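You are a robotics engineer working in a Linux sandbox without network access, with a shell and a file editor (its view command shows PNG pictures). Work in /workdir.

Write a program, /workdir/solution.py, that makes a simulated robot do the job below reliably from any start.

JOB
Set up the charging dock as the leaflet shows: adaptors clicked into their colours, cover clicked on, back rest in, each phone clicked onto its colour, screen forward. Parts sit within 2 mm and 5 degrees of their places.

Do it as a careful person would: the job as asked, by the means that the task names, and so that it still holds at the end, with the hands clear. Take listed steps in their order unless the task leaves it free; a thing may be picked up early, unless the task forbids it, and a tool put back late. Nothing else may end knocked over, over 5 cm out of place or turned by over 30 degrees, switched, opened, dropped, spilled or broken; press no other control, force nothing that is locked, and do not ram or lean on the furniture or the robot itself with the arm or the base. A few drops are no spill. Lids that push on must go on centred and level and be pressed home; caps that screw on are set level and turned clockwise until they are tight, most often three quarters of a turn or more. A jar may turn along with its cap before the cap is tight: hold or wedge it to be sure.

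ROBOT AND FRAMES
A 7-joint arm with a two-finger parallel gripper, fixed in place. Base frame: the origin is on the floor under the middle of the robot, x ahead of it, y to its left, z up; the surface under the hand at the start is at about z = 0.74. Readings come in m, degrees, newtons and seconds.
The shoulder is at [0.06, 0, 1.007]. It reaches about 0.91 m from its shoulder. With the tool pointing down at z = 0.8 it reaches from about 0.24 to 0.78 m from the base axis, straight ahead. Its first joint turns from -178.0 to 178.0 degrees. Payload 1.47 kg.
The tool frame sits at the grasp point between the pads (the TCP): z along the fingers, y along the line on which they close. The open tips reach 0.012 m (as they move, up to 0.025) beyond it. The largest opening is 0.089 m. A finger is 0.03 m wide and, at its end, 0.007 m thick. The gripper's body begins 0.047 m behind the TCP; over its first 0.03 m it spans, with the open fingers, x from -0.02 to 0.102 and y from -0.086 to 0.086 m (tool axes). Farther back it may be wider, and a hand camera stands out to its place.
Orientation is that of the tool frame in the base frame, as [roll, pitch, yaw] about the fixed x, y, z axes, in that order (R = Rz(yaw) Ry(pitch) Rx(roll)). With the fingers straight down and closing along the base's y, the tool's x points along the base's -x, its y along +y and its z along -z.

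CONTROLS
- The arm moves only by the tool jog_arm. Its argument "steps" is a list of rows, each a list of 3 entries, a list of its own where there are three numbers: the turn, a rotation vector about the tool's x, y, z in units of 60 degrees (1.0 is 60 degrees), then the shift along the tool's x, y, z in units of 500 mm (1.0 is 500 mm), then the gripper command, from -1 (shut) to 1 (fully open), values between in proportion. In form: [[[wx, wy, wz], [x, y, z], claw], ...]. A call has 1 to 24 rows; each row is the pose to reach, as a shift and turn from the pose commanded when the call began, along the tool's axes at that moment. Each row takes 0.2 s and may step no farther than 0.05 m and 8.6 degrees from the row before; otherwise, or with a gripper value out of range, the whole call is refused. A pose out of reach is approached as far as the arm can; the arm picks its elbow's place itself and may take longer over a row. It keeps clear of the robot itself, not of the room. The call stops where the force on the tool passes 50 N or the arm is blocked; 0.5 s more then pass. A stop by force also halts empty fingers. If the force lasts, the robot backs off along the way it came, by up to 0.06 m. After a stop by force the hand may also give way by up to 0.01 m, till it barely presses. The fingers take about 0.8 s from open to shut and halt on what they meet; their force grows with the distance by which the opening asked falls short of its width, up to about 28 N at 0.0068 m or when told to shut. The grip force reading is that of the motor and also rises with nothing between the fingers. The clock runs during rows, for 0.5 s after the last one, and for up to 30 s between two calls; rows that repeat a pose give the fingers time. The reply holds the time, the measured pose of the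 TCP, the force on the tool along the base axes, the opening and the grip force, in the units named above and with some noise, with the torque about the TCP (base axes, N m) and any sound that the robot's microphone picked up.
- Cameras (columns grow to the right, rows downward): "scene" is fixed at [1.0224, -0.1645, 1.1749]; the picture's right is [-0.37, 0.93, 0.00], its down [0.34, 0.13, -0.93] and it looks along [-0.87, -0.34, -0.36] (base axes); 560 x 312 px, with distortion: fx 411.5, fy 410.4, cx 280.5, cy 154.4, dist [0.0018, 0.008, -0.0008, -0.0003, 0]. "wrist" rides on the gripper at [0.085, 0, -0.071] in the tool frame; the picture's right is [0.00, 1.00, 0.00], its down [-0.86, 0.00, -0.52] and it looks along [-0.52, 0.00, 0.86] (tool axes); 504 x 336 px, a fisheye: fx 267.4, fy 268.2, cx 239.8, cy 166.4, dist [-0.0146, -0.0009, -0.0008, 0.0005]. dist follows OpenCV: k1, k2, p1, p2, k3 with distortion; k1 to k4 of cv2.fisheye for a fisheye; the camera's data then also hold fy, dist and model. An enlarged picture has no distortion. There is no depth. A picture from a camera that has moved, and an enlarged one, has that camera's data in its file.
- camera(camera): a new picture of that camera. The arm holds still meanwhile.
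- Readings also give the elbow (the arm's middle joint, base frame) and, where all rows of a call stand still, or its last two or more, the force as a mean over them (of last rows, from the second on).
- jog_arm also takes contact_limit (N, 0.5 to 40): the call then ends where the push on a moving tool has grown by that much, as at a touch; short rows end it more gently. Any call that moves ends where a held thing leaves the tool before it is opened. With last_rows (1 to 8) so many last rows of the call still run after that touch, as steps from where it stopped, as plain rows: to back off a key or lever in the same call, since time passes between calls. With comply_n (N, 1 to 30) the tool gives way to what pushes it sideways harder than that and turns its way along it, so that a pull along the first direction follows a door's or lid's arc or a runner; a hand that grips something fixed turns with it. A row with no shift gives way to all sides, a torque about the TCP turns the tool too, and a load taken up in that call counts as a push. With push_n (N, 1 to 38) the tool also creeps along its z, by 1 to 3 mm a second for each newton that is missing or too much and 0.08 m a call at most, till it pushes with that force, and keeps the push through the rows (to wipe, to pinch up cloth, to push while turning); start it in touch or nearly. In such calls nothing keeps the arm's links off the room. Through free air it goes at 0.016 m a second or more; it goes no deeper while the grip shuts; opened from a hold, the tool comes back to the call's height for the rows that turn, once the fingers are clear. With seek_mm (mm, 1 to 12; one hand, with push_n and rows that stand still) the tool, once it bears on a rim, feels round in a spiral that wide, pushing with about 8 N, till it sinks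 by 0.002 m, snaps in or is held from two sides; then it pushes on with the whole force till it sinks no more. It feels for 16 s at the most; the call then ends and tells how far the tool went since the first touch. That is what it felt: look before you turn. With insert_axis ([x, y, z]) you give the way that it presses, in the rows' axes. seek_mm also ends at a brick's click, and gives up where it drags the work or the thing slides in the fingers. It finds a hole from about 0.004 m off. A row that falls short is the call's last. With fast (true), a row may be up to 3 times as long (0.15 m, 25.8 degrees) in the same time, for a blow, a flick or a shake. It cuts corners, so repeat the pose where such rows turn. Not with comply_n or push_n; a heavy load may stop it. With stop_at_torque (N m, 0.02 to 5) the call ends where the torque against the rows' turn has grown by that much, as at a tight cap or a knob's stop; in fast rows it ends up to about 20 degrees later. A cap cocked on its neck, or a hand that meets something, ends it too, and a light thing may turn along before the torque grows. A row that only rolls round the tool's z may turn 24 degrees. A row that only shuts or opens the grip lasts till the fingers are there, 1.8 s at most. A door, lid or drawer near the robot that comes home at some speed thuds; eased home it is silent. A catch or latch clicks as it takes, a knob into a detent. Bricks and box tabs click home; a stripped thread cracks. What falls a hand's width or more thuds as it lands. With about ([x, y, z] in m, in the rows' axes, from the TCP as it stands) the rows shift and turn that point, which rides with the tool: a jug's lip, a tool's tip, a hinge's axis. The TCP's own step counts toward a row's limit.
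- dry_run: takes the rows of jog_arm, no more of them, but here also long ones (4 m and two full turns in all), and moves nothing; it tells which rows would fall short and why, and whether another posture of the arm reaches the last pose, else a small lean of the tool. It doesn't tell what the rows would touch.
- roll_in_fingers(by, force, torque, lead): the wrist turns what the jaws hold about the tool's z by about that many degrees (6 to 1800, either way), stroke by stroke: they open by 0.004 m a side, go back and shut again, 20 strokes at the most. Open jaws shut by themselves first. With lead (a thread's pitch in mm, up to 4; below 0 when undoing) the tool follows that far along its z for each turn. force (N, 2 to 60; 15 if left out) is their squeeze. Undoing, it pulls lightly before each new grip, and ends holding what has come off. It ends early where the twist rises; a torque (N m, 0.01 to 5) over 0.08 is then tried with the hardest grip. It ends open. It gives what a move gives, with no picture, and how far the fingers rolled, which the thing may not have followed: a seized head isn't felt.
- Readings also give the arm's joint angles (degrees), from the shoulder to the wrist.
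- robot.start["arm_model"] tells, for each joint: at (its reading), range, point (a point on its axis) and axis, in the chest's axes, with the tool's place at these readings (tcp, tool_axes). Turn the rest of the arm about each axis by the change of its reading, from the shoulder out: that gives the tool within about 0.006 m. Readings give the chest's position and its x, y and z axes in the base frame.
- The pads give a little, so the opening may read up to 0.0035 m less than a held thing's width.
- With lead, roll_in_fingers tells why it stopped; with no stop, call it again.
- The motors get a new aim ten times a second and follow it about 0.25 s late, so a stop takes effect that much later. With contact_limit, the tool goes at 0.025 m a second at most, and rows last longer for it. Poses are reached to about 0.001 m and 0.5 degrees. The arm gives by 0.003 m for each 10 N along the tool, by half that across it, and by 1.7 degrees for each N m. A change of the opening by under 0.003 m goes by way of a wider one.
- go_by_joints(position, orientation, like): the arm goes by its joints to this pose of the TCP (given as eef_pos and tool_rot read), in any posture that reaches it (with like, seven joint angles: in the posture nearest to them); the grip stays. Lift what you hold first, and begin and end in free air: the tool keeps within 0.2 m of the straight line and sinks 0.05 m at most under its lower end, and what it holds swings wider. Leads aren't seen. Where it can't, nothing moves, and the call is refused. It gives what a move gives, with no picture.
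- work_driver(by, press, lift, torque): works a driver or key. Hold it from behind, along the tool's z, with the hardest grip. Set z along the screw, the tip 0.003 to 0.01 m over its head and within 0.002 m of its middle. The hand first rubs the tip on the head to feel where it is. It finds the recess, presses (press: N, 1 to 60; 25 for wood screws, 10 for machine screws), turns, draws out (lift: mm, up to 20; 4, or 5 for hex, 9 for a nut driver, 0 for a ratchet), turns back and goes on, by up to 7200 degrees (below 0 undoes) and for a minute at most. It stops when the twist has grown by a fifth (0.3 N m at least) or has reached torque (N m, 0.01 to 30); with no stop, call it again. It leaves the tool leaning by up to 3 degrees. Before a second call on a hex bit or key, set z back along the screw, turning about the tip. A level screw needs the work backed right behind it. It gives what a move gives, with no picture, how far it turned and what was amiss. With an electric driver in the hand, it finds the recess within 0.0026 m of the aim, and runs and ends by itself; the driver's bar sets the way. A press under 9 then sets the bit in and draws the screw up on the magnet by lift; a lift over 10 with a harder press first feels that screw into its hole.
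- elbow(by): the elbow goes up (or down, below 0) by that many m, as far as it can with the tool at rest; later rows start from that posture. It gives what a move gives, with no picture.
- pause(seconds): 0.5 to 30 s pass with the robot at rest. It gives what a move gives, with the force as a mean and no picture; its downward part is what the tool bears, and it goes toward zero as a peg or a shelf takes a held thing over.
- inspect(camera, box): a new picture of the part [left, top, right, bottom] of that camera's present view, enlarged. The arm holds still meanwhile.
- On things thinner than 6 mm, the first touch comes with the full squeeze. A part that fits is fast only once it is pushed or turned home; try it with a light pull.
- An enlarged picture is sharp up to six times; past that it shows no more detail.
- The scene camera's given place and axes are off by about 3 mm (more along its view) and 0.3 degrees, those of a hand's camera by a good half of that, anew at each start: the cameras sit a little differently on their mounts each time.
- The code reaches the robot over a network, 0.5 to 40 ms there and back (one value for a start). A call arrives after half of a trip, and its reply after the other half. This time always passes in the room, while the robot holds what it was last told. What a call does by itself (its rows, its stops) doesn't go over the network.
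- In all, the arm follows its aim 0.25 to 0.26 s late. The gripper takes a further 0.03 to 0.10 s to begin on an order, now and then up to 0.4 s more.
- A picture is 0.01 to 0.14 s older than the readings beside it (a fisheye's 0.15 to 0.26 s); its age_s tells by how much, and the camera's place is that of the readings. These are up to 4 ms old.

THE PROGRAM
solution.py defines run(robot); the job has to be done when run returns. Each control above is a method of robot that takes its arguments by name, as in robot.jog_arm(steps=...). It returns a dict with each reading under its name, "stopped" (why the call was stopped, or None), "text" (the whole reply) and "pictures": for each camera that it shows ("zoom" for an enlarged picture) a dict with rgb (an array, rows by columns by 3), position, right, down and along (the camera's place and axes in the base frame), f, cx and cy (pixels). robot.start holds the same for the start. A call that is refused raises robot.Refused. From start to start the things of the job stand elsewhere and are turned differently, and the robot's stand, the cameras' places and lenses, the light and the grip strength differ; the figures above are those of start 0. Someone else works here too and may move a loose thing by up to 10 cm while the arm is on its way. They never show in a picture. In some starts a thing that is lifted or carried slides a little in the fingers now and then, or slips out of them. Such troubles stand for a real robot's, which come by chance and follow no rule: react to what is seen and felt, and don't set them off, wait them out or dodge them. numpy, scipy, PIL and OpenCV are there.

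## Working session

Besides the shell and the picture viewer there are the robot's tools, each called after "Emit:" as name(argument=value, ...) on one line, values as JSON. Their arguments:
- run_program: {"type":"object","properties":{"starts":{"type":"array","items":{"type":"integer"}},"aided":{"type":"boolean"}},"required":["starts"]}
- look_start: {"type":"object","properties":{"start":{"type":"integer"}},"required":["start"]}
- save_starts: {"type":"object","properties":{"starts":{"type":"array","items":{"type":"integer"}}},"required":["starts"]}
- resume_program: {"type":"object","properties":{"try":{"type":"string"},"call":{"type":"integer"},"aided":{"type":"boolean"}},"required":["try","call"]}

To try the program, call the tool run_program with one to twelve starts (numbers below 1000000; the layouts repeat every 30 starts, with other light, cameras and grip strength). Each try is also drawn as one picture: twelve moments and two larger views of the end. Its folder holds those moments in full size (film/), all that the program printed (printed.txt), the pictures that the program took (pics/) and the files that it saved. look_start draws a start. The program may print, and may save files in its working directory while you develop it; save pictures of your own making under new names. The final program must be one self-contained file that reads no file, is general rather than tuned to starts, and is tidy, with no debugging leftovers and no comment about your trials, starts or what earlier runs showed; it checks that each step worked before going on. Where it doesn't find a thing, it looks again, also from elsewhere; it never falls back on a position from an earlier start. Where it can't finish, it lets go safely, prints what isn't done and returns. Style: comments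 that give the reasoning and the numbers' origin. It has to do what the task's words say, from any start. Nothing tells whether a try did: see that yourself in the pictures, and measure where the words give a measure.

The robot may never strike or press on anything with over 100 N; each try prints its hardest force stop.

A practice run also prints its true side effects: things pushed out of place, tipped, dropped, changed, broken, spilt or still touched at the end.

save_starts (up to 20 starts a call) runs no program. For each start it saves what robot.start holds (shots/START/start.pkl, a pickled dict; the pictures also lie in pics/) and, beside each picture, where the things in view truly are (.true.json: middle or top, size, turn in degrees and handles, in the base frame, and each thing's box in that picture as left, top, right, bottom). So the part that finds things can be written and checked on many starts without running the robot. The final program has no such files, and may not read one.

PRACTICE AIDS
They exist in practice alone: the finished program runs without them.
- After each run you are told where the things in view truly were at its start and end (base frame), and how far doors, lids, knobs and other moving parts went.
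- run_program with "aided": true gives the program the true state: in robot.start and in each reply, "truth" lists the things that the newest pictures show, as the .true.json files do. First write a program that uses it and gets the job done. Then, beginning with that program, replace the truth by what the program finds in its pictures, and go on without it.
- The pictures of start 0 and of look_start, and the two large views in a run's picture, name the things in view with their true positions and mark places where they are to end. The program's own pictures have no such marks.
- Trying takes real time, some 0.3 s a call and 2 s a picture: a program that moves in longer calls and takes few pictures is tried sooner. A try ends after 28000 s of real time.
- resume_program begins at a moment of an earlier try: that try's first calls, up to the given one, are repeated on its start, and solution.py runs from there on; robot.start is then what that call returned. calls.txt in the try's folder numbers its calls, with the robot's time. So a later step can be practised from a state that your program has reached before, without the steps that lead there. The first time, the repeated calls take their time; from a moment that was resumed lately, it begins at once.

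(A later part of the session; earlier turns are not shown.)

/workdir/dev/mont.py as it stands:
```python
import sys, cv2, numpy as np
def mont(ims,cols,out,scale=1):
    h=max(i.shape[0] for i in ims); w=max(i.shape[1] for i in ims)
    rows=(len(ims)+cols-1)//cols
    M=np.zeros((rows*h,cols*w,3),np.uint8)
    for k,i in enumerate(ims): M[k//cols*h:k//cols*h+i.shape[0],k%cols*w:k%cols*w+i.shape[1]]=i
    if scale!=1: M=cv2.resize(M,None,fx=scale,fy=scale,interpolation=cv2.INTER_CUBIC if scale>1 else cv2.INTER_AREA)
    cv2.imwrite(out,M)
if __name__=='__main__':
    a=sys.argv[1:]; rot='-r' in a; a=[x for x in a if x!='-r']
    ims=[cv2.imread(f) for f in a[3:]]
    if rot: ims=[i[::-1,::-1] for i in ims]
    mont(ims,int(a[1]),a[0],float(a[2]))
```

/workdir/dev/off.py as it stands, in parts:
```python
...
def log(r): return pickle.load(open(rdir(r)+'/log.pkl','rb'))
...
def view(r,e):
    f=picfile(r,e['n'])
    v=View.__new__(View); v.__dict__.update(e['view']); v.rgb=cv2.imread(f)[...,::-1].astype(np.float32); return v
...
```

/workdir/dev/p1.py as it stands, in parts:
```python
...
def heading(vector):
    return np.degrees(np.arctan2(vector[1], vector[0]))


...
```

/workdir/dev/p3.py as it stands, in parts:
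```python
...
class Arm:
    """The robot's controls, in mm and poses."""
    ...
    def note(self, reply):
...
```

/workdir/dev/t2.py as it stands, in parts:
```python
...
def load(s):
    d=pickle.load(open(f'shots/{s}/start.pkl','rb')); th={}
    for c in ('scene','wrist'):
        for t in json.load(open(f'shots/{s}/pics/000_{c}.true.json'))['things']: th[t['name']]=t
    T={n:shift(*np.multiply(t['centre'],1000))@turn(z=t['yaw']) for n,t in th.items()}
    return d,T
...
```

```bash
cd /workdir; cat dev/p4.py; cat dev/hooks.py; cat dev/build.sh dev/lg.sh
```

```text
# ---------------------------------------------------------------------------- the workplace

class Bench:
    """What is known of the workplace, and the ways of finding it out and moving about in it."""

    def __init__(self, arm):
        self.arm = arm
        self.adaptors = [adaptor(colour) for colour in SOCKETS]
        self.cover, self.back_rest = cover(), back_rest()
        # The camera mostly rides on the red side, so that side stays free for longest.
        self.phones = [phone(colour) for colour in reversed(SOCKETS)]
        self.parts = [*self.adaptors, self.cover, self.back_rest, *self.phones]
        self.calibrated = False
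        self.dock = None
        self.board = None          # the dock's frame as it first stood; the holders stay there
        self.held = None           # the part in the hand
        self.hold = None           # its pose in the tool's frame

    def where(self, part):
        if part is self.held:
            return self.arm.tool @ self.hold
        return self.dock @ part.seat if part.fitted else part.pose

    def obstacles(self, without=None):
        if self.dock is None:
            return []
        floor = -DOCK_HEIGHT - BOARD_THICKNESS
        if any(self.where(part) is None for part in self.parts):
            floor = self.phones[0].stored + self.phones[0].half[2]
        things = [box(self.board, (-2000, -2000, -500), (2000, 2000, floor)),
                  box(self.board @ LEAFLET, (-220, 0, 0), (220, 150, 330)),
                  box(self.dock, (-DOCK_HALF[0], -DOCK_HALF[1], -DOCK_HEIGHT), (*DOCK_HALF, 0))]
        things += [box(part.home, *part.holder) for part in self.parts
                   if part.home is not None and part.holder]
        return things + [part.bounds(self.where(part)) for part in self.parts
                         if part not in (without, self.held) and self.where(part) is not None]

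    def clearance(self, tools, opening=None, without=None):
        """The least gap between the hand, with what it holds, and the room at these poses."""
        moving = hand_boxes(self.arm.opening if opening is None else opening)
        if self.held:
            moving.append(self.held.bounds(self.hold))
        return min((gaps(np.asarray(tools) @ at, half, thing).min()
                    for thing in self.obstacles(without) for at, half in moving), default=np.inf)

    def route(self, goal):
        """The lowest free way to the goal: straight up, across, straight down. None if none."""
        arm = self.arm
        start, end = arm.polar(arm.tool, arm.roll), arm.polar(goal)
        if abs(end[3]) > ROLL_LIMIT or not arm.reaches([goal]):
            return None
        detours = itertools.product(range(0, 320, 20), (0, 50, 100, 160))
        for rise, inward in sorted(detours, key=lambda detour: detour[0] + detour[1] / 3):
            up, over = start.copy(), end.copy()
            up[2], over[2] = np.maximum([start[2], end[2]], min(start[2], end[2]) + rise)
            pull = [inward, 0, 0, 0, 0, 0]
            stops = [up, up - pull, over - pull, over]
            across = np.vstack([arm.way(a, b, 10) for a, b in zip(stops, stops[1:])])
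            if (arm.reaches(across[1:]) and self.clearance(across) > 11
                    and self.clearance(arm.way(over, end, 10)) > 2):
                stops = [start, *stops, end]
                return [arm.way(a, b, 36) for a, b in zip(stops, stops[1:]) if norm(b - a) > 0.5]
        return None

    def travel(self, *goals):
        """Goes to the first of the goals to which there is a free way."""
        legs = next((legs for legs in map(self.route, goals) if legs is not None), None)
        if legs is None:
            raise Setback("there is no free way")
        for leg in legs:
            if not self.arm.follow(leg):
                raise Setback("the arm was stopped on its way")
            self.arm.lift_elbow()

    def aim(self, target, distance, yaw, lean):
        """Points the hand camera at the target; a lean of 31 degrees makes it look straight
        down. Where that is too far, the hand swings about the target toward the shoulder."""
        tool = turn(z=yaw) @ DOWN @ turn(y=lean)
        camera = tool @ self.arm.mount
        tool = shift(*(target - placed(camera, (0, 0, distance)))) @ tool
        pivot = shift(*target) @ turn(z=heading(target - self.arm.shoulder))
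        self.travel(*(raised(pivot @ turn(y=-swing) @ inv(pivot) @ tool, rise)
                      for swing in range(0, 46, 5) for rise in (0, 25, 50)))

    # ------------------------------------------------------------------------ the dock

    def dock_marks(self):
        """The labels, and the patches that nothing covers yet."""
        return DOCK_LABELS + [patch for patch, part in zip(DOCK_PATCHES, self.adaptors)
                              if not part.fitted]

    def in_the_way(self, without=None):
        return [part.bounds(self.where(part)) for part in self.parts
                if part is not without and self.where(part) is not None]

    def look_at_dock(self):
        return self.arm.look(placed(self.dock, np.vstack([m.points for m in self.dock_marks()])))

    def measure_dock(self, reaches=(3, 1.5, 0.7)):
        """Renews the dock's place from a picture; tells whether it was seen there."""
        view = self.look_at_dock()
        height = 0.2 if self.calibrated else 5
        pose, share = fit([view], self.dock_marks(), self.dock, [4, 4, height, 0.05, 0.05, 2],
                          reaches, self.in_the_way())
        if share > 0.55:
            self.dock = shift(*pose[:2, 3], self.dock[2, 3]) @ turn(z=heading(pose[:, 0]))
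        return share > 0.55

    def spot_dock(self):
        """The dock's rough pose. Walls may stand close by, so the hand only turns where it is."""
        arm, z = self.arm, TABLE_Z + BOARD_THICKNESS + DOCK_HEIGHT
        guess = dock_guess(View(arm.robot.camera(camera="scene")["pictures"]["scene"]), z)
        for roll in (None, 110, 55, 0, -55, -110):
            if guess is None:
                here = arm.polar(arm.tool, arm.roll)
                if roll is not None:
                    arm.follow(arm.way(here, np.r_[here[:3], roll, 0, 0], 36))
                guess = dock_guess(arm.look(), z)
        if guess is None:
            raise Setback("the dock is not to be seen")
        self.dock = self.board = guess

    def find_dock(self):
        """Looks for the dock from above, around where it was last seen."""
        around = self.dock
        for x, y in ((0, -30), (-80, -100), (80, -100)):
            self.aim(placed(around, (x, y, 0)), 330, heading(around[:, 0]) + 180, 20)
            guess = dock_guess(self.arm.look(), around[2, 3])
            if guess is not None:
                self.dock = guess
                if self.measure_dock((8, 5, 3, 1.5, 0.7)):
                    return
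        self.dock = around
        raise Setback("the dock is not to be seen")

    def calibrate(self):
        """The camera sits some 2 mm off its given place. Three views of the dock's marks with
        the hand turned and leant differently tell that error apart from the dock's own place."""
        arm, marks, views = self.arm, self.dock_marks(), []
        for yaw, lean in ((180, 31), (90, 0), (0, 10)):
            self.aim(placed(self.dock, (0, -15, 0)), 255, heading(self.dock[:, 0]) + yaw, lean)
            views.append(self.look_at_dock())

        def errors(by):
            for view in views:
                view.mount = moved(arm.mount, by[:6])
            return np.concatenate([misses(view, moved(self.dock, by[6:]), found)
                                   for view, found in zip(views, edges)])

        x = np.zeros(12)
        for reach in (6, 4, 2, 1, 0.6):
            edges = [find_edges(view, marks, moved(self.dock, x[6:]), reach) for view in views]
            x = robust_solve(errors, x, [3, 3, 3, 0.3, 0.3, 0.3, 9, 9, 9, 0.02, 0.02, 3], reach, 1.3)
            on_edge = np.mean(np.abs(errors(x)) < 1)
        if on_edge < 0.75:
            raise Setback("the views of the dock disagree")
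        arm.mount = moved(arm.mount, x[:6])
        self.dock = self.board = moved(self.dock, x[6:])
        self.calibrated = True

    # ------------------------------------------------------------------------ the loose parts

    def guesses(self, view, part):
        """Rough poses that the picture suggests for a part, off the dock and the leaflet."""
        z = self.board[2, 3] + part.stored
        if part is self.cover:
            poses = cover_guesses(view, z + 7)
        else:
            poses = solid_guesses(view, part, [shift(z=z)], part.sunk)
            # These parts wait facing the same way as the dock.
            poses = [pose @ turn(z=180 * (pose[:, 0] @ self.board[:, 0] < 0)) for pose in poses]
        return [pose for pose in poses
                if np.any(np.abs(offset(self.dock, pose)[:2]) > DOCK_HALF)
                and offset(self.board, pose)[1] < LEAFLET[1, 3]
                and norm(offset(self.board, pose)[:2]) < 520]

    def measure(self, part, guess, reaches):
        """The part's pose from an enlarged picture, or None if it is not near the guess."""
        view = self.arm.look(part.corners(guess))
        blockers = self.in_the_way(without=part)
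        if part.sunk:
            blockers.append(box(guess, *part.holder))
        pose, share = fit([view], part.shapes, guess, part.play, reaches, blockers)
        return pose if share > 0.45 else None

    def survey(self, wanted):
        """Looks down on the room round the dock, and from further places while a part is missing."""
        for x, y, yaw in ((-130, -55, 90), (150, -55, 90), (0, -200, 90), (-260, 20, 180),
                          (240, -130, 180), (-220, -180, 90), (0, 50, 180)):
            if all(part.pose is not None for part in wanted):
                return
            self.aim(placed(self.board, (x, y, 0)), 330, heading(self.board[:, 0]) + yaw, 25)
            view = self.arm.look()
            for part in wanted:
                for guess in self.guesses(view, part)[:3] if part.pose is None else ():
                    part.pose = self.measure(part, guess, (8, 4, 2, 1))
                    if part.pose is not None:
                        part.home = part.pose if part.home is None else part.home
                        break
        missing = [part.name for part in wanted if part.pose is None]
        if missing:
            raise Setback("not to be seen: " + ", ".join(missing))


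# ---------------------------------------------------------------------------- the job

class Job(Bench):

    def plan_grip(self, part):
        """The plainest grip (the tool in the part's frame) that is free and within reach both
        where the part lies and at its seat. Far places need the wrist leant toward the robot."""
        arm, seat = self.arm, self.dock @ part.seat
        choices = itertools.product((0, 180), (0, 10, 20, 25, 30, 35), part.grips)
        for flip, lean, along in sorted(choices, key=lambda c: c[0] / 20 + c[1] + abs(c[2]) / 2):
            # A leant finger is moved over so that its low corner still lies on the part.
            tips = part.tips + FINGER_HALF_WIDTH * np.sin(np.radians(lean))
            grip = (turn(z=flip) @ shift(along - lean / 5, 0, tips) @ turn(z=180) @ DOWN
                    @ turn(y=lean) @ shift(z=-tip_reach(part.thickness)))
            tools = [raised(pose @ grip, rise) for pose in (part.pose, seat)
                     for rise in np.linspace(0, part.lift, 4)]
            if (arm.reaches(tools) and all(abs(arm.polar(tool)[3]) < ROLL_LIMIT for tool in tools)
                    and self.clearance(tools, part.thickness + SPARE_OPENING, part) > 0.8):
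                return grip
        raise Setback("there is no free grip")

    def pick(self, part):
        arm = self.arm
        if part.pose is None:
            self.survey([part])
        grip = self.plan_grip(part)
        arm.open_to(part.thickness + SPARE_OPENING)
        hover = part.half[2] + part.above - part.tips + 18
        self.travel(raised(part.pose @ grip, hover))
        part.pose = self.measure(part, part.pose, (5, 3, 1.5, 0.7))
        if part.pose is None:
            raise Setback("it is not where it was")

        goal = part.pose @ grip
        arm.glide(raised(goal, hover - 10))
        if not arm.creep(goal, (0, 0, 10), (0, 0, tip_reach(part.thickness))):
            raise Setback("the fingers met something")
        arm.open_to(0)
        self.held, self.hold = part, inv(arm.tool) @ part.pose
        # The pads have now centred and squared it.
        error = offset(inv(grip), self.hold)
        self.hold = moved(inv(grip), error * [1, 0, 1, 0, 1, 0])
        self.check_hold()
        arm.glide(raised(arm.tool, part.sunk + 12), 8)

    def check_hold(self):
        part = self.held
        if not -3.5 < self.arm.opening - part.thickness < 1.5:
            self.held = part.pose = None
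            raise Setback("it is not between the fingers")

    def measure_hold(self):
        """Measures the part between the fingers, where it may have slid and swung."""
        arm, part = self.arm, self.held
        self.check_hold()
        pose = self.where(part)
        pose, share = fit([arm.look(part.corners(pose))], part.shapes, pose,
                          [2, 0.2, 2, 0.2, 2, 0.2], (3, 1.5, 0.7, 0.5))
        if share > 1.45:
            self.hold = inv(arm.tool) @ pose

    def place(self, part):
        arm = self.arm
        self.travel(self.dock @ shift(*part.stage) @ part.seat @ inv(self.hold))
        self.measure_hold()
        if not self.measure_dock():
            raise Setback("the dock is not where it was")

        goal = self.dock @ part.seat @ inv(self.hold)
        foot = placed(self.hold, (0, 0, -part.half[2] - part.below))
        forward = -self.dock[:3, 1] * (part in self.phones)
        if not arm.creep(shift(*0.3 * forward) @ raised(goal, part.entry + 3), 4 * forward + (0, 0, 10), foot):
            raise Setback("it met something over its seat")
        arm.nudge((0, 0, 0))
        unloaded, arm.clicked = arm.force, False

        arm.glide(raised(arm.tool, -part.entry - 4), 2, contact_limit=3)
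        for _ in range(25):
            load, height = arm.force - unloaded, arm.tool[2, 3] - goal[2, 3]
            inside = height < part.entry - 2
            if load[2] > (part.push if inside and not arm.clicked else RIM_PUSH):
                break
            arm.nudge((*0.3 * (load[:2] - np.clip(load[:2], -1, 1)), -2.5))
        if not (arm.clicked or part is self.back_rest and height < 3):
            raise Setback("it did not go home")
        # The push is eased, so that the hand does not spring down; a pull would undo the click.
        arm.nudge((0, 0, 0.45 * (load[2] - 4)))
        self.let_go()
        part.fitted = True

    def let_go(self):
        arm, part = self.arm, self.held
        part.pose, self.held = self.where(part), None
        arm.open_to(part.thickness + SPARE_OPENING)
        arm.glide(raised(arm.tool, part.half[2] + part.above - part.tips + 18))

    def work(self):
        self.spot_dock()
        self.find_dock()
        self.calibrate()
        self.survey(self.parts)
        for part in self.parts:
            for _ in range(3):
                try:
                    self.pick(part)
                    break
                except Setback as setback:
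                    print(f"{part.name}: {setback}")
            self.place(part)
        self.aim(placed(self.dock, (0, 22, 74)), 230, heading(self.dock[:, 0]) + 180, 25)
        self.look_at_dock()


def run(robot):
    try:
        Job(Arm(robot)).work()
    except Setback as setback:
        print(f"Not done: {setback}")


# ============================ development hooks (not in the final file)
import pickle, time, traceback, sys
np.set_printoptions(precision=1, suppress=True, linewidth=170, legacy='1.25')
_T={}; _LOG=[]; _J=[None]; _N=[0]; _t0=time.time()
def _tp(name):
    for n,t in _T.items():
        if all(w in n for w in name.replace('dark cover','cover').split()) and not (name=='dock' and ('cover' in n or 'leaf' in n)):
            c=np.multiply(t['centre'],1000.); P=shift(*c)@turn(z=t['yaw'])
            if 'adaptor' in n: P=P@shift(z=3)
            if name=='dock': P=P@shift(z=12)
            return P,t['tilt']
    return None,None
def _vs(name,pose):
    P,tilt=_tp(name)
    return '' if P is None or pose is None else f'TRUE-ERR {offset(P,pose).round(1).tolist()} tilt {tilt}'
def _loc(pose):
    b=_J[0].board
    return None if pose is None or b is None else offset(b,pose).round(1).tolist()
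class _Robot:
    def __init__(s,r): s.r=r; s.start=r.start; s.Refused=r.Refused; s.truth(r.start)
    def truth(s,rep):
        for t in rep.get('truth') or []: _T[t['name']]=t
    def __getattr__(s,n):
        f=getattr(s.r,n)
        def g(**k):
            rep=f(**k); _N[0]+=1; s.truth(rep)
            if k.get('camera')=='scene': _LOOKS.append(dict(n=_N[0],view={'fisheye':False},board=None,truth={}))
            ex=[l for l in rep['text'].split('\n') if l.startswith(('heard','stopped')) or 'out of reach' in l or 'seek' in l or 'left' in l]
            if n=='elbow': ex=[]
            if 0: print(f'    [{_N[0]}] elbow',_Robot.last['joint angles'],'->',rep['joint angles'],rep['t']-_Robot.last['t'],(np.subtract(rep['eef_pos'],_Robot.last['eef_pos'])*1000).round(1))
            if ex: print(f'    [{_N[0]}]',*[e[:110] for e in ex])
            if 'elbow' in rep: _Robot.last=rep
            if 'left the tool' in rep['text']:
                j=_J[0]; p=j.held; print('SLIP',p.name,'hand at',_loc(toolof(rep)@j.hold),'t',rep['t'])
                for dt in (0,1.0):
                    if dt: s.r.pause(seconds=dt)
                    r2=s.r.camera(camera='scene'); s.truth(r2); _LOOKS.append(dict(n=-1,view={'fisheye':False},board=None,truth={})); print('   now at',_loc(_tp(p.name)[0]),_tp(p.name)[1])
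            return rep
        return g
_fit=fit
def fit(views,shapes,guess,spread,reaches,blockers=()):
    pose,share=_fit(views,shapes,guess,spread,reaches,blockers)
    name=next((p.name for p in _J[0].parts if p.shapes is shapes),'dock'); v=views[-1]
    who=sys._getframe(1).f_code.co_name
    print(f'  [{_N[0]}] {who} {name} share {share:.2f} d',offset(guess,pose).round(1).tolist(),_vs(name,guess if who=='measure_hold' else pose))
    meta={k:x for k,x in v.__dict__.items() if k!='rgb'}
    _LOG.append(dict(n=_N[0],who=who,name=name,view=meta,guess=guess,pose=pose,share=share,spread=spread,reaches=reaches,blockers=list(blockers),true=_tp(name),nshapes=len(shapes)))
    return pose,share
def _wrap(cls,n,after=None,before=None):
    f=getattr(cls,n)
    def g(s,*a,**k):
        if before: before(s,*a,**k)
        r=f(s,*a,**k)
        if after: after(s,r,*a,**k)
        return r
    setattr(cls,n,g)
_wrap(Job,'__init__',lambda s,r,*a:_J.__setitem__(0,s))
_LOOKS=[]
_wrap(Arm,'look',lambda s,v,*a:_LOOKS.append(dict(n=_N[0],view={k:x for k,x in v.__dict__.items() if k!='rgb'},board=_J[0].board,truth=dict(_T))))
_wrap(Job,'calibrate',lambda s,r:print(f'[{_N[0]}] calibrated',offset(inv(toolof0(s))@View(s.arm.lens).given,s.arm.mount).round(2).tolist(),_vs('dock',s.dock)))
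def toolof0(s): return toolof(s.arm.robot.start)
def toolof(st):
    T=shift(*np.multiply(st['eef_pos'],1000)); T[:3,:3]=Rotation.from_euler('xyz',st['tool_rot'],degrees=True).as_matrix(); return T
_wrap(Job,'pick',before=lambda s,p:print(f'[{_N[0]}] PICK {p.name}',_loc(p.pose)))
_wrap(Job,'place',before=lambda s,p:print(f'[{_N[0]}] PLACE {p.name} w {s.arm.opening:.1f}'))
_wrap(Job,'plan_grip',lambda s,g,p:print('  grip',g[:3,3].round(0).tolist(),'flip',int(g[0,0]>0),'lean',round(np.degrees(np.arccos(-g[2,2])))))
def _ends(s,r,*a,**k):
    L=_Robot.last; p=s.arm.polar(s.arm.tool,s.arm.roll)
    if abs(p[3]-s.arm.roll)>25 or L['elbow'][2]<1.1: print(f'    [{_N[0]}] posture',L['joint angles'],L['elbow'],p.round(0).tolist())
_wrap(Job,'travel',_ends)
def _nud(s,r,by):
    j=_J[0]
    if j.held: print(f'    [{_N[0]}] nudge',np.round(by,1).tolist(),'off',offset(j.dock@j.held.seat,j.where(j.held)).round(1).tolist(),'F',(j.dock[:3,:3].T@s.force).round(1).tolist())
_wrap(Arm,'nudge',_nud)
_wrap(Arm,'creep',lambda s,r,g,st,p:print(f'    [{_N[0]}] creep',r,(_J[0].dock[:3,:3].T@(placed(s.tool,p)-placed(g,p))).round(1).tolist(),offset(g,s.tool)[3:].round(1).tolist()))
_run=run
def run(robot):
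    out=sys.stdout; sys.stdout=open('log.txt','w')
    try: _run(_Robot(robot))
    except Exception: traceback.print_exc(file=sys.stdout)
    finally:
        pickle.dump(dict(fits=_LOG,looks=_LOOKS),open('log.pkl','wb')); print('calls',_N[0],'real',round(time.time()-_t0))
        sys.stdout.close(); sys.stdout=out; print(*[l for l in open('log.txt') if l[0] not in ' [' or 'now at' in l][-8:],sep='')
#!/bin/sh
cd /workdir/dev; cat p1.py p2.py p3.py p4.py > ../solution.py
[ "$1" = dev ] && cat hooks.py >> ../solution.py
python3 -c "exec(open('/workdir/solution.py').read())" && wc -l ../solution.py
#!/bin/sh
# lg.sh run start [tail]
cat /workdir/runs/$(printf %03d $1)_start$2/log.txt | sed 's/TRUE-ERR/T/; s/, /,/g; s/-0\.0/0/g; s/0\.0/0/g; s/the force on the tool changed by.*/contact/' | cut -c1-190 | tail -${3:-1000}
```

```bash
cd /workdir; cat dev/off.py dev/fits.py dev/exp_head.py; ls runs | tail -30; sh dev/lg.sh 20 25 45
```

```text
import sys,pickle,glob,json,time; sys.path.insert(0,'/workdir/dev')
exec(''.join(open(f'/workdir/dev/p{i}.py').read() for i in (1,2,3,4)))
from mont import mont
np.set_printoptions(precision=2,suppress=True,linewidth=170,legacy='1.25')
def toolof(p,rot):
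    T=shift(*np.multiply(p,1000)); T[:3,:3]=Rotation.from_euler('xyz',rot,degrees=True).as_matrix(); return T
def overlay(v,shapes,pose,reach=0.5,blockers=(),k=1,tag=''):
    im=cv2.resize(v.rgb[...,::-1].astype(np.uint8),None,fx=k,fy=k,interpolation=cv2.INTER_CUBIC)
    e=find_edges(v,shapes,pose,reach,blockers)
    if len(e[0]):
      for u,m in zip(v.project(placed(pose,e[0])),misses(v,pose,e)):
        u=(u+.5)*k-.5; cv2.circle(im,(int(u[0]*16),int(u[1]*16)),14,(255,255,0) if abs(m)<1.2 else (255,0,255),-1,cv2.LINE_AA,4)
    cv2.putText(im,tag,(5,18),0,0.6,(0,255,255),2)
    return im
def rdir(r):
    r=str(r).split('s'); return glob.glob(f'/workdir/runs/{int(r[0]):03d}_start'+(r[1] if r[1:] else '*'))[0]
import functools
@functools.cache
def log(r): return pickle.load(open(rdir(r)+'/log.pkl','rb'))
def picfile(r,n):
    fs=sorted((x for x in glob.glob(rdir(r)+'/pics/*.png') if '/000_' not in x),key=lambda x:int(x.split('/')[-1].split('_')[0]))
    ns=[l['n'] for l in log(r)['looks']]; return fs[len(fs)-len(ns):][ns.index(int(n))]
def view(r,e):
    f=picfile(r,e['n'])
    v=View.__new__(View); v.__dict__.update(e['view']); v.rgb=cv2.imread(f)[...,::-1].astype(np.float32); return v
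PARTS={p.name:p for p in [*map(adaptor,SOCKETS),cover(),back_rest(),*map(phone,SOCKETS)]}
def shapes_of(e): return PARTS[e['name']].shapes if e['name']!='dock' else (DOCK_LABELS+DOCK_PATCHES[6-e['nshapes']:])
def tpose(T,name):
    for n,t in T.items():
        if all(w in n for w in name.split()) and not (name=='dock' and ('cover' in n or 'leaf' in n)):
            P=shift(*np.multiply(t['centre'],1000.))@turn(z=t['yaw'])
            return P@shift(z=3 if 'adaptor' in n else 12 if name=='dock' else 0)
exec(open('/workdir/dev/off.py').read())
# usage: fits.py cols scale run:n run:n ...
ims=[]
for a in sys.argv[3:]:
    r,n=a.split(':'); L=log(r); es=[e for e in L['fits'] if e['n']==int(n)]
    if es:
        e=es[0]; v=view(r,e); im=overlay(v,shapes_of(e),e['pose'],.6,e['blockers'],tag=f"{a} {e['name']} {e['share']:.2f}")
    else:
        im=cv2.imread(picfile(r,n)); cv2.putText(im,a,(5,18),0,0.6,(0,255,255),2)
    ims.append(im)
mont(ims,int(sys.argv[1]),'/workdir/dev/a.png',float(sys.argv[2]))

np.set_printoptions(precision=1,suppress=True,linewidth=170,legacy='1.25')
class X(Arm):
    def __init__(s,robot,claw,D):
        s.robot,s.claw,s.clicked,s.D=robot,claw,False,D; s.note(robot.start); s.shoulder=np.array([60,0,1007.])
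    def note(s,r): Arm.note(s,r); s.r=r
    def log(s,tag):
        ex=[l[:60] for l in s.r['text'].split('\n') if l.startswith(('heard','stopped'))]
        B=s.D[:3,:3].T
        print(tag,offset(s.D@turn(z=180)@DOWN,s.tool)[3:].round(1).tolist(),placed(inv(s.D),s.tool[:3,3]).round(1).tolist(),'F',(B@s.force).round(1).tolist(),'T',(B@s.r['wrist_torque']).round(2).tolist(),*ex)
    def truth(s,*names):
        r=s.robot.camera(camera='scene')
        for t in r['truth']:
            if any(n in t['name'] for n in names): print('   ',t['name'],placed(inv(s.D),np.multiply(t['centre'],1000)).round(0).tolist(),t['yaw'],t['tilt'],t['foot_top_z'])
    def n(s,*d): s.nudge(s.D[:3,:3]@np.array(d,float))
006_start14
007_start14
008_start14
009_start14
010_start14
011_start14
012_start14
013_start14
014_start14
015_start0
015_start14
016_start14
017_start1
017_start11
017_start12
017_start2
017_start3
017_start4
017_start5
017_start8
018_start3
019_start3
020_start10
020_start13
020_start25
020_start4
020_start6
020_start7
020_start8
020_start9
    [146] nudge [-0.3,0,-2.5] off [0.4,0.3,4.5,0,0.1,-0.1] F [1.1,-2.2,6.7]
    [147] nudge [-0.4,0,-2.5] off [0.3,0.1,3.8,0.1,0.2,-0.1] F [0.4,-2.6,8.9]
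    [148] heard: snap
    [148] nudge [-0.5,0,-2.5] off [0.2,0.4,-0.2,0,0.2,-0.1] F [-0.8,-2.9,8.1]
    [149] nudge [0,0,1.8] off [0.1,0.3,-0.2,0.1,0.2,-0.1] F [-0.1,-0.6,4.8]
[151] PICK dark cover [-280.2,68.0,-17.2,-0.5,1.1,-98.5]
  grip [4.0,0,24.0] flip 0 lean 20
    [156] posture [57.2,71.6,-38.3,44.1,24.4,56.7,44.4] [0.2441,0.2252,1.063] [772.0,39.0,807.0,47.0,2.0,20]
  [158] measure dark cover share 0.40 d [0,-0.2,-1.9,-0.5,1.8,0] T [0,-0.7,-2.2,-1.5,2.1,-0.4] tilt 0
dark cover: it is not where it was
[158] PICK dark cover None
    [159] stopped in row 2: the force on the tool passed its limit at 50 N (the readings are from after the stop); the c
dark cover: the arm was stopped on its way
[159] PICK dark cover None
  [166] measure dark cover share 1.00 d [0.5,1.1,1.4,0.5,0.3,-0.2] T [0.5,-1.0,-0.7,0.5,0.3,0.1] tilt 0
  grip [4.0,0,24.0] flip 0 lean 20
    [168] posture [49.1,64.8,-15.3,49.4,-3.1,53.9,52.4] [0.2593,0.2075,1.0862] [762.0,38.0,807.0,45.0,-1.0,21.0]
  [170] measure dark cover share 0.74 d [-0.8,0.7,-1.0,-1.2,1.2,0.1] T [-0.4,-0.3,-1.7,-0.7,1.5,0.2] tilt 0
    [178] creep True [-0.7,-0.6,-0.4] [0,-0.1,0.1]
[180] PLACE dark cover w 39.8
  [187] measure_hold dark cover share 0.74 d [-0.1,-0.3,1.3,0,-1.2,0.1] T [0.3,0.6,-1.1,0.2,0.2,0.2] tilt 2
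  [188] measure_dock dock share 1.00 d [0,0.1,0,0,0,0.1] T [-0.2,-0.1,-0.1,0,0,0.2] tilt 0
    [193] creep True [0.8,0.8,0.6] [-0.1,0.1,-0.1]
    [194] nudge [0,0,0] off [0.6,0.6,17.2,0.1,0.1,0.1] F [0,0.2,-0.8]
    [195] stopped in row 10: contact
    [196] nudge [0,0.2,-2.5] off [0.1,0.8,0.8,-0.1,0.2,0] F [-0.3,-1.6,2.8]
    [197] heard: snap
    [197] nudge [-0.3,0,-2.5] off [-0.1,0.5,-1.4,-0.3,0.1,-0.1] F [0.7,-2.1,3.8]
    [198] nudge [-0.4,0,-2.5] off [0,0.5,-1.4,-0.2,0,0] F [0.2,-0.5,6.2]
    [199] nudge [0,0,-2.5] off [0,0.5,-1.4,-0.2,0,0] F [1.4,-6.1,12.5]
    [200] nudge [0,0,4.2] off [0,0.5,-1.4,-0.2,0,0] F [-0.4,0.6,4.5]
[202] PICK white back rest [-0.5,98.6,12.1,0,-0.1,-0.1]
  grip [-32.0,0,35.0] flip 0 lean 0
  [207] measure white back rest share 1.00 d [0.5,-0.2,0,0,0,0.1] T [-0.4,0.2,0,0,-0.2,0.1] tilt 0
    [213] creep True [0.3,-0.2,0] [0.1,0.2,0.1]
[215] PLACE white back rest w 4.0
  [218] measure_hold white back rest share 0.79 d [0,0,0.8,0,0,0.1] T [-0.5,-0.1,0.1,0.1,-0.2,0.2] tilt 0
  [219] measure_dock dock share 1.00 d [0.3,0.1,0,0,0,0] T [0.1,0,-0.1,0,0,0.1] tilt 0
    [224] creep True [0.3,0.7,0.2] [-0.1,-0.2,-0.1]
    [225] nudge [0,0,0] off [0.3,0.9,15.6,0.1,-0.2,0.1] F [0.1,0.1,-0.6]
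    [226] stopped in row 5: contact
    [227] nudge [0,0,-2.5] off [0.5,1.1,9.5,0,-0.3,0.1] F [-0.4,-1.6,2.7]
    [228] nudge [-0.2,0,-2.5] off [0.6,1.2,9.4,-0.1,-0.4,0.1] F [-1.1,-2.8,5.1]
Not done: it did not go home
calls 228 real 390
```

```bash
cd /workdir; python3 dev/fits.py 2 1.0 20s25:158 20s25:170; ls runs/020_start25 runs/020_start25/film | head -40; sed -n 155,162p runs/020_start25/calls.txt | cut -c1-400
```

```text
runs/020_start25:
calls.txt
film
film.png
log.pkl
log.txt
pics
printed.txt
solution.py

runs/020_start25/film:
00_0s.png
01_12s.png
02_30s.png
03_48s.png
04_65s.png
05_83s.png
06_105s.png
07_123s.png
08_145s.png
09_173s.png
10_203s.png
11_230s.png
155 153.5 s jog_arm
156 154.3 s jog_arm
157 155.4 s pause
158 155.4 s inspect
159 158.2 s jog_arm
160 160.5 s jog_arm
161 161.6 s jog_arm
162 163.5 s jog_arm
```

View /workdir/dev/a.png

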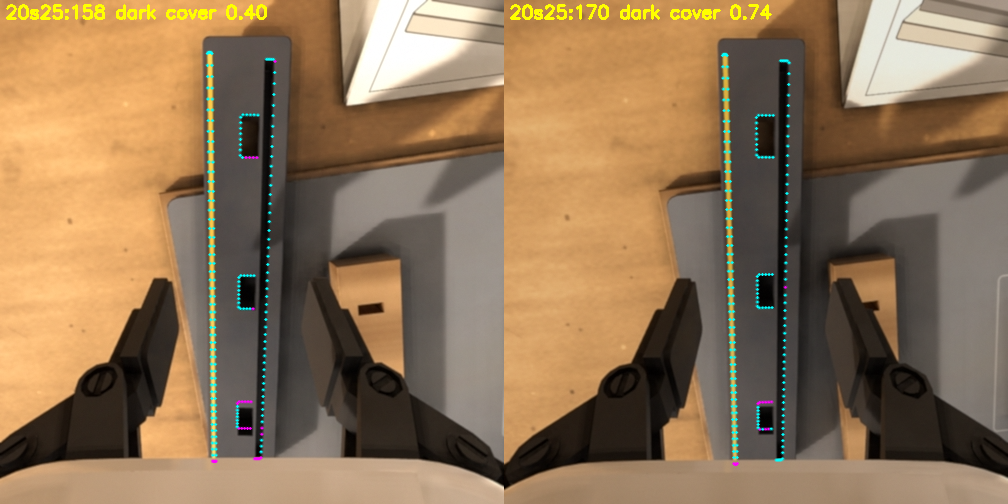

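```bash
cd /workdir; cat > dev/t4.py <<'E'
exec(open('/workdir/dev/off.py').read())
r='20s25'; e=[e for e in log(r)['fits'] if e['n']==158][0]; v=view(r,e)
for px in [(250,460),(20,478),(490,474),(120,464)]:
    d=np.r_[(np.array(px)-v.centre)/v.focal,1]; d=v.mount[:3,:3]@d; o=v.mount[:3,3]
    print(px,[ (o+d*(z-o[2])/d[2]).round(1) for z in (-47,-50,-55,-60)])
print(v.opening)
E
python3 dev/t4.py; cat runs/020_start25/printed.txt | tail -20
```

```text
(250, 460) [array([ 23.9,   1.4, -47. ]), array([ 31.5,   1.1, -50. ]), array([ 44.1,   0.6, -55. ]), array([ 56.8,   0.2, -60. ])]
(20, 478) [array([ 16.1, -44.4, -47. ]), array([ 24.7, -38.9, -50. ]), array([ 38.9, -29.8, -55. ]), array([ 53.2, -20.7, -60. ])]
(490, 474) [array([ 17.9,  48.8, -47. ]), array([ 26.3,  42.6, -50. ]), array([ 40.2,  32.2, -55. ]), array([ 54.1,  21.8, -60. ])]
(120, 464) [array([ 22.3, -23.1, -47. ]), array([ 30.1, -20.3, -50. ]), array([ 43. , -15.7, -55. ]), array([ 56., -11., -60.])]
56.2
dark cover: it is not where it was
dark cover: the arm was stopped on its way
Not done: it did not go home
calls 228 real 390
```

View /workdir/runs/020_start25/film/08_145s.png

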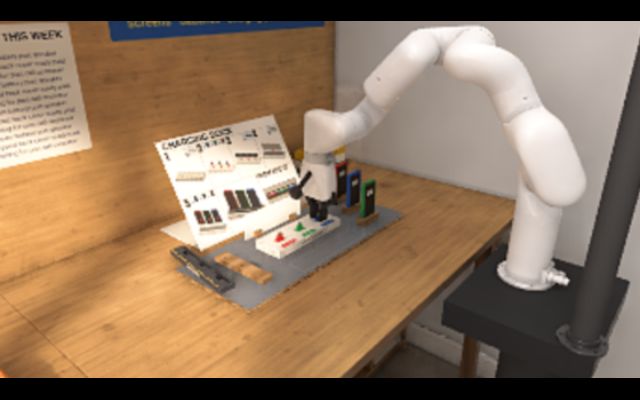

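View /workdir/start0/pics/000_wrist.png

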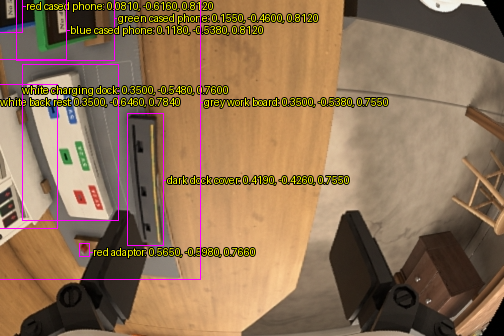

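```bash
cd /workdir; sh dev/lg.sh 20 6 | grep -v nudge | tail -32; python3 - <<'E'
import pickle
s=pickle.load(open('/workdir/shots/6/start.pkl','rb'))
print(s.keys()); 
import json; print(s['arm_model']); print(s['joint angles'], s['eef_pos'])
E
```

```text
    r=f(s,*a,**k)
  File "solution.py",line 888,in pick
    self.survey([part])
    ~~~~~~~~~~~^^^^^^^^
  File "solution.py",line 851,in survey
    self.aim(placed(self.board,(x,y,0)),330,heading(self.board[:,0]) + yaw,25)
    ~~~~~~~~^^^^^^^^^^^^^^^^^^^^^^^^^^^^^^^^^^^^^^^^^^^^^^^^^^^^^^^^^^^^^^^^^^^^^^^^^
  File "solution.py",line 741,in aim
    self.travel(*(raised(pivot @ turn(y=-swing) @ inv(pivot) @ tool,rise)
    ~~~~~~~~~~~^^^^^^^^^^^^^^^^^^^^^^^^^^^^^^^^^^^^^^^^^^^^^^^^^^^^^^^^^^^
                  for swing in range(0,46,5) for rise in (0,25,50)))
                  ^^^^^^^^^^^^^^^^^^^^^^^^^^^^^^^^^^^^^^^^^^^^^^^^^^^^^^
  File "solution.py",line 1036,in g
    r=f(s,*a,**k)
  File "solution.py",line 730,in travel
    if not self.arm.follow(leg):
           ~~~~~~~~~~~~~~~^^^^^
  File "solution.py",line 597,in follow
    self.jog(tools[first:first + 24],**options)
    ~~~~~~~~^^^^^^^^^^^^^^^^^^^^^^^^^^^^^^^^^^^^
  File "solution.py",line 592,in jog
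    self.note(self.robot.jog_arm(steps=rows,**options))
              ~~~~~~~~~~~~~~~~~~^^^^^^^^^^^^^^^^^^^^^^^
  File "solution.py",line 1009,in g
    rep=f(**k); _N[0]+=1; s.truth(rep)
           ~~~~~~~~~~~~^^
Refused: row 1 steps farther than a row can; nothing moved
calls 124 real 209
dict_keys(['stopped', 'text', 't', 'eef_pos', 'tool_rot', 'wrist_force', 'wrist_torque', 'grip_width', 'finger_force', 'joint angles', 'elbow', 'chest position', 'chest axes', 'pictures', 'arm_model'])
{'at': [87.37, -37.37, -66.84, 118.18, -34.52, 80.52, -147.88], 'range': [[-175.0, 175.0], [-116.0, 118.0], [-175.0, 175.0], [-3.0, 181.0], [-175.0, 175.0], [-95.0, 178.0], [-175.0, 175.0]], 'point': [[0.06, 0.0, 0.0], [0.06, 0.0, 0.0], [0.0518, -0.1777, 0.2329], [0.1008, -0.1635, 0.2454], [0.4192, -0.0155, 0.2519], [0.4192, -0.0155, 0.2519], [0.4836, 0.0248, 0.1549]], 'axis': [[0.0, 0.0, 1.0], [-0.9989, 0.046, 0.0], [-0.0279, -0.6063, 0.7947], [-0.3593, 0.748, 0.5581], [0.8355, 0.5243, -0.1649], [-0.5317, 0.8469, -0.0011], [0.0005, -0.001, -1.0]], 'slides': [False, False, False, False, False, False, False], 'tcp': [0.4837, 0.0247, 0.0051], 'tool_axes': [[-1.0, 0.0001, -0.0005], [0.0001, 1.0, -0.001], [0.0005, -0.001, -1.0]]}
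[87.4, -37.4, -66.8, 118.2, -34.5, 80.5, -147.9] [0.4836, 0.0249, 1.0118]
```

```bash
cd /workdir; sh dev/lg.sh 20 6 | grep -v nudge | head -48; python3 - <<'E'
import pickle
for k in range(30):
    s=pickle.load(open(f'/workdir/shots/{k}/start.pkl','rb'))
    print(k,s['joint angles'], s['eef_pos'],s['chest position'][2])
E
```

```text
  [6] measure_dock dock share 1.00 d [0.3,0.5,2.3,0,0,0.1] T [-3.1,-0.2,2.3,0,0,0.2] tilt 0
[15] calibrated [-0.77,2.25,2.03,04,0.19,0.13] T [-0.2,-0.1,0.7,0,0,0.2] tilt 0
    [17] posture [155.0,-17.3,-116.9,106.9,-39.4,49.8,56.2] [0.1798,0048,1.2786] [595.0,28.0,1003.0,28.0,0,25.0]
  [20] measure red adaptor share 0.99 d [0.8,-0.7,0,0,0,-3.6] T [0.1,-0.8,0.7,0,0,0.1] tilt 0
  [21] measure green adaptor share 0.88 d [0.9,-0.6,0,-0.1,0,0.1] T [0.4,-0.8,0.7,-0.1,0,0.4] tilt 0
  [22] measure blue adaptor share 1.00 d [0.8,-0.8,0,0.1,0,0.3] T [0.2,-0.7,0.7,0.1,0,0.1] tilt 0
  [23] measure dark cover share 06 d [1.6,-4.6,0,0.2,1.1,-1.1] T [62.0,169.8,1.7,0,1.1,20.2] tilt 4
  [24] measure dark cover share 06 d [0.5,-2.5,0.3,0,-0.6,2.0] T [177.1,216.9,2.0,0.1,-0.6,23.3] tilt 4
  [25] measure dark cover share 1.00 d [-1.0,0.5,0,1.7,0.5,0.1] T [1.5,-0.1,1.7,1.7,0.5,-0.1] tilt 4
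  [26] measure white back rest share 0.97 d [0.7,-0.2,0,0.1,-0.1,-0.2] T [-0.2,0.2,0.8,0.1,-0.1,0.2] tilt 0
  [27] measure blue phone share 00 d [0.3,-1.4,0,-0.1,0,-2.4] T [-2.1,0.7,0.7,-0.1,0,0.4] tilt 0
  [28] measure green phone share 1.00 d [1.2,-0.3,0,0,0,1.0] T [1.8,0.4,0.7,0,0,0.1] tilt 0
  [32] measure blue phone share 0.82 d [0.8,-0.2,0,0.5,0,0.6] T [-0.1,0.4,0.7,0.5,0,0.6] tilt 0
  [33] measure red phone share 0.97 d [1.0,-1.1,0,0,-0.1,-0.6] T [-0.3,0.1,0.8,0,-0.1,0.1] tilt 0
[33] PICK red adaptor [-214.6,49.9,-3.0,0,0,-0.1]
  grip [5.0,0,24.0] flip 0 lean 20
    [35] posture [175.4,-81.7,-99.5,52.3,-63.7,73.4,-45.7] [0.3534,0293,1.0398] [733.0,29.0,829.0,-61.0,0,20]
  [37] measure red adaptor share 0.99 d [-0.3,0.6,-0.1,0,-0.1,0] T [-0.2,-0.3,0.6,0,-0.1,0.1] tilt 0
    [43] creep True [-0.7,-0.1,-0.1] [0,-0.2,-0.1]
[45] PLACE red adaptor w 8.2
  [51] measure_hold red adaptor share 07 d [-0.3,0.1,-3.0,0,-1.2,0] T [0.8,0.4,3.2,0.2,0.1,-0.2] tilt 0
  [52] measure_dock dock share 1.00 d [0,0,0,0,0,-0.1] T [-0.2,-0.2,0.8,0,0,0.1] tilt 0
    [58] creep True [-0.5,0.4,0.3] [-0.1,0.1,0.2]
    [60] stopped in row 4: contact
    [65] heard: snap
[68] PICK green adaptor [-214.7,-70,-3.0,-0.1,0,0.2]
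  grip [0,0,20] flip 0 lean 0
    [71] posture [175.1,-60.7,-116.1,79.8,-54.8,73.1,-27.8] [0.3306,0217,1.1314] [633.0,35.0,826.0,-55.0,0,0]
  [73] measure green adaptor share 0.82 d [-0.6,0.7,0,0,0,-0.3] T [-0.3,0,0.7,-0.1,0,0.1] tilt 0
    [80] creep True [0,-0.1,0.7] [0.2,0.1,0.2]
[82] PLACE green adaptor w 8.3
  [91] measure_hold green adaptor share 0.48 d [0.2,-0.1,-0.3,0,-0.2,0] T [0.2,0,0.3,0,0,0.2] tilt 0
  [92] measure_dock dock share 1.00 d [-0.4,-0.2,0,0,0,0.1] T [-0.5,-0.4,0.7,0,0,0.2] tilt 0
    [97] creep True [-0.2,0.5,0] [0,0,-0.1]
    [99] stopped in row 6: contact
    [104] heard: snap
[107] PICK blue adaptor [-214.7,-9.9,-3.0,0.1,0,-0.1]
  grip [0,0,20] flip 0 lean 0
    [109] out of reach,approached as far as the arm can: row 7 (row 7: joint 1 at its end (1 is at the shoulder); short
    [110] posture [175.5,-81.6,-91.8,62.0,-81.7,92.5,-32.3] [0.3519,0303,1.0467] [674.0,30,826.0,-60,0,0]
  [112] measure blue adaptor share 0.98 d [-0.5,0.4,-0.1,0,0,0.2] T [-0.4,-0.3,0.6,0.1,0,0.3] tilt 0
    [113] out of reach,approached as far as the arm can: row 1 (row 1: joint 1 at its end (1 is at the shoulder); short
    [114] out of reach,approached as far as the arm can: row 1 (row 1: joint 1 at its end (1 is at the shoulder); short
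    [115] out of reach,approached as far as the arm can: row 1 (row 1: joint 1 at its end (1 is at the shoulder); short
    [116] out of reach,approached as far as the arm can: row 1 (row 1: joint 1 at its end (1 is at the shoulder); short
    [117] out of reach,approached as far as the arm can: row 1 (row 1: joint 1 at its end (1 is at the shoulder); short
    [118] out of reach,approached as far as the arm can: row 1 (row 1: joint 1 at its end (1 is at the shoulder); short
    [119] out of reach,approached as far as the arm can: row 1 (row 1: joint 1 at its end (1 is at the shoulder); short
0 [-54.3, -25.0, 0.6, 134.1, 0.3, 70.9, 126.1] [0.2669, -0.2809, 1.0093] 1.007
1 [-27.7, -0.8, -2.5, 112.1, 0.0, 68.7, 149.8] [0.4674, -0.2373, 1.0017] 1.0069
2 [-36.9, -8.9, 2.3, 110.2, 0.3, 78.7, 145.2] [0.4178, -0.2449, 1.0668] 1.0069
3 [64.1, -3.3, 1.2, 102.8, 0.1, 80.4, -114.7] [0.2528, 0.4203, 1.075] 1.007
4 [43.2, -16.2, 1.6, 128.6, 0.5, 67.6, -135.4] [0.3361, 0.2764, 0.9972] 1.0069
5 [-31.7, 1.0, -2.6, 107.3, 0.1, 71.7, 145.6] [0.4597, -0.2722, 1.0185] 1.0069
6 [87.4, -37.4, -66.8, 118.2, -34.5, 80.5, -147.9] [0.4836, 0.0249, 1.0118] 1.0071
7 [-71.6, 2.1, 28.2, 99.6, -1.0, 78.5, 136.8] [0.4119, -0.3397, 1.0588] 1.0068
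8 [-78.1, 2.6, 33.2, 103.5, -1.5, 74.3, 135.5] [0.403, -0.3503, 1.0331] 1.0069
9 [61.3, -8.4, 0.4, 104.3, 0.1, 84.1, -118.3] [0.2649, 0.3822, 1.0999] 1.0071
10 [-75.0, -19.9, 0.4, 119.5, 0.1, 80.3, 105.4] [0.161, -0.3629, 1.0724] 1.007
11 [62.1, -36.3, -28.7, 132.0, -16.7, 81.2, -139.1] [0.3547, 0.1296, 1.0446] 1.007
12 [62.0, -19.0, -0.4, 121.1, -0.1, 77.9, -118.4] [0.242, 0.3351, 1.0584] 1.0071
13 [-92.3, -48.4, 51.7, 125.9, 35.9, 89.2, 127.1] [0.3985, -0.1112, 1.0374] 1.0068
14 [67.3, -38.3, -36.8, 123.9, -21.8, 88.5, -142.5] [0.3825, 0.0839, 1.0794] 1.0072
15 [-47.8, -9.9, 16.9, 120.3, 3.1, 69.2, 147.8] [0.4314, -0.2115, 1.0083] 1.0069
16 [-55.5, -24.5, -0.2, 122.4, -0.1, 82.1, 124.4] [0.2582, -0.2911, 1.0783] 1.0069
17 [37.2, 1.3, 2.2, 103.2, -0.1, 75.5, -140.6] [0.4359, 0.3087, 1.0411] 1.007
18 [-67.6, -4.6, -1.6, 114.9, -0.1, 69.7, 110.8] [0.2204, -0.4234, 1.0105] 1.007
19 [-44.5, -13.7, 17.3, 124.6, 4.4, 68.6, 150.7] [0.428, -0.1755, 1.0039] 1.0069
20 [55.0, -18.4, -35.3, 118.0, -10.7, 77.4, -156.5] [0.4524, 0.0976, 1.0512] 1.007
21 [76.7, -12.0, 0.0, 121.9, 0.0, 70.1, -103.3] [0.1552, 0.4037, 1.0137] 1.007
22 [-70.2, 3.5, -1.3, 108.0, 0.1, 68.5, 108.4] [0.2168, -0.468, 0.9962] 1.0069
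23 [-61.7, -26.6, 0.2, 120.7, 0.2, 85.9, 118.4] [0.2224, -0.2972, 1.0985] 1.0071
24 [-104.6, 7.1, -1.4, 87.5, 0.2, 85.5, 74.0] [-0.08, -0.4922, 1.0945] 1.007
25 [73.6, -46.9, -51.4, 115.9, -35.0, 96.4, -151.3] [0.4259, -0.0379, 1.0854] 1.0072
26 [85.6, -43.0, -61.1, 122.6, -37.0, 83.3, -142.3] [0.4555, 0.0382, 1.0136] 1.007
27 [-72.6, -16.0, 0.2, 114.4, 0.0, 81.5, 107.5] [0.1796, -0.3777, 1.0827] 1.0071
28 [-78.2, -16.6, 0.0, 124.3, 0.0, 72.3, 101.8] [0.1403, -0.3839, 1.0255] 1.0069
29 [94.9, -33.1, -63.1, 120.3, -29.8, 77.9, -137.0] [0.4557, 0.1263, 1.0127] 1.0069
```

```bash
cd /workdir; cat dev/p1.py dev/p2.py dev/p3.py dev/exp_head.py > solution.py; cat >> solution.py <<'E'
def run(robot):
    a=Arm(robot); r=robot.start
    def show(tag,r): print(tag,r['t'],r['joint angles'],r['eef_pos'],r['tool_rot'],r['stopped'])
    show('start',r)
    for k in range(3):
        j=np.array(r['joint angles']); b=heading(a.tool[:3,3]-a.shoulder)
        tw=(j-[b,0,0,0,0,0,0])*[1,0,1,0,1,0,0]
        like=j-tw*min(1,30/np.abs(tw).max())
        r=robot.go_by_joints(position=robot.start['eef_pos'],orientation=robot.start['tool_rot'],like=like.tolist()); a.note(r); show('gbj',r)
    print(r['text'])
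    r=robot.jog_arm(steps=[[[0,0,0.39*k],[0,0,0],1] for k in range(1,6)]); a.note(r); show('pure roll',r)
    r=robot.jog_arm(steps=[[[0,0,-0.39*k],[0,0,0],1] for k in range(1,6)]); a.note(r); show('pure roll back',r)
    r=robot.jog_arm(steps=[[[0,0,0.12*k],[0.001*k,0,0],1] for k in range(1,17)]); a.note(r); show('mixed roll',r)
    j=np.array(r['joint angles']); like=[b,j[1],0,j[3],0,j[5],j[6]-110]
    r=robot.go_by_joints(position=robot.start['eef_pos'],orientation=robot.start['tool_rot'],like=like); a.note(r); show('gbj roll',r)
E
```

```text
(no output)
```

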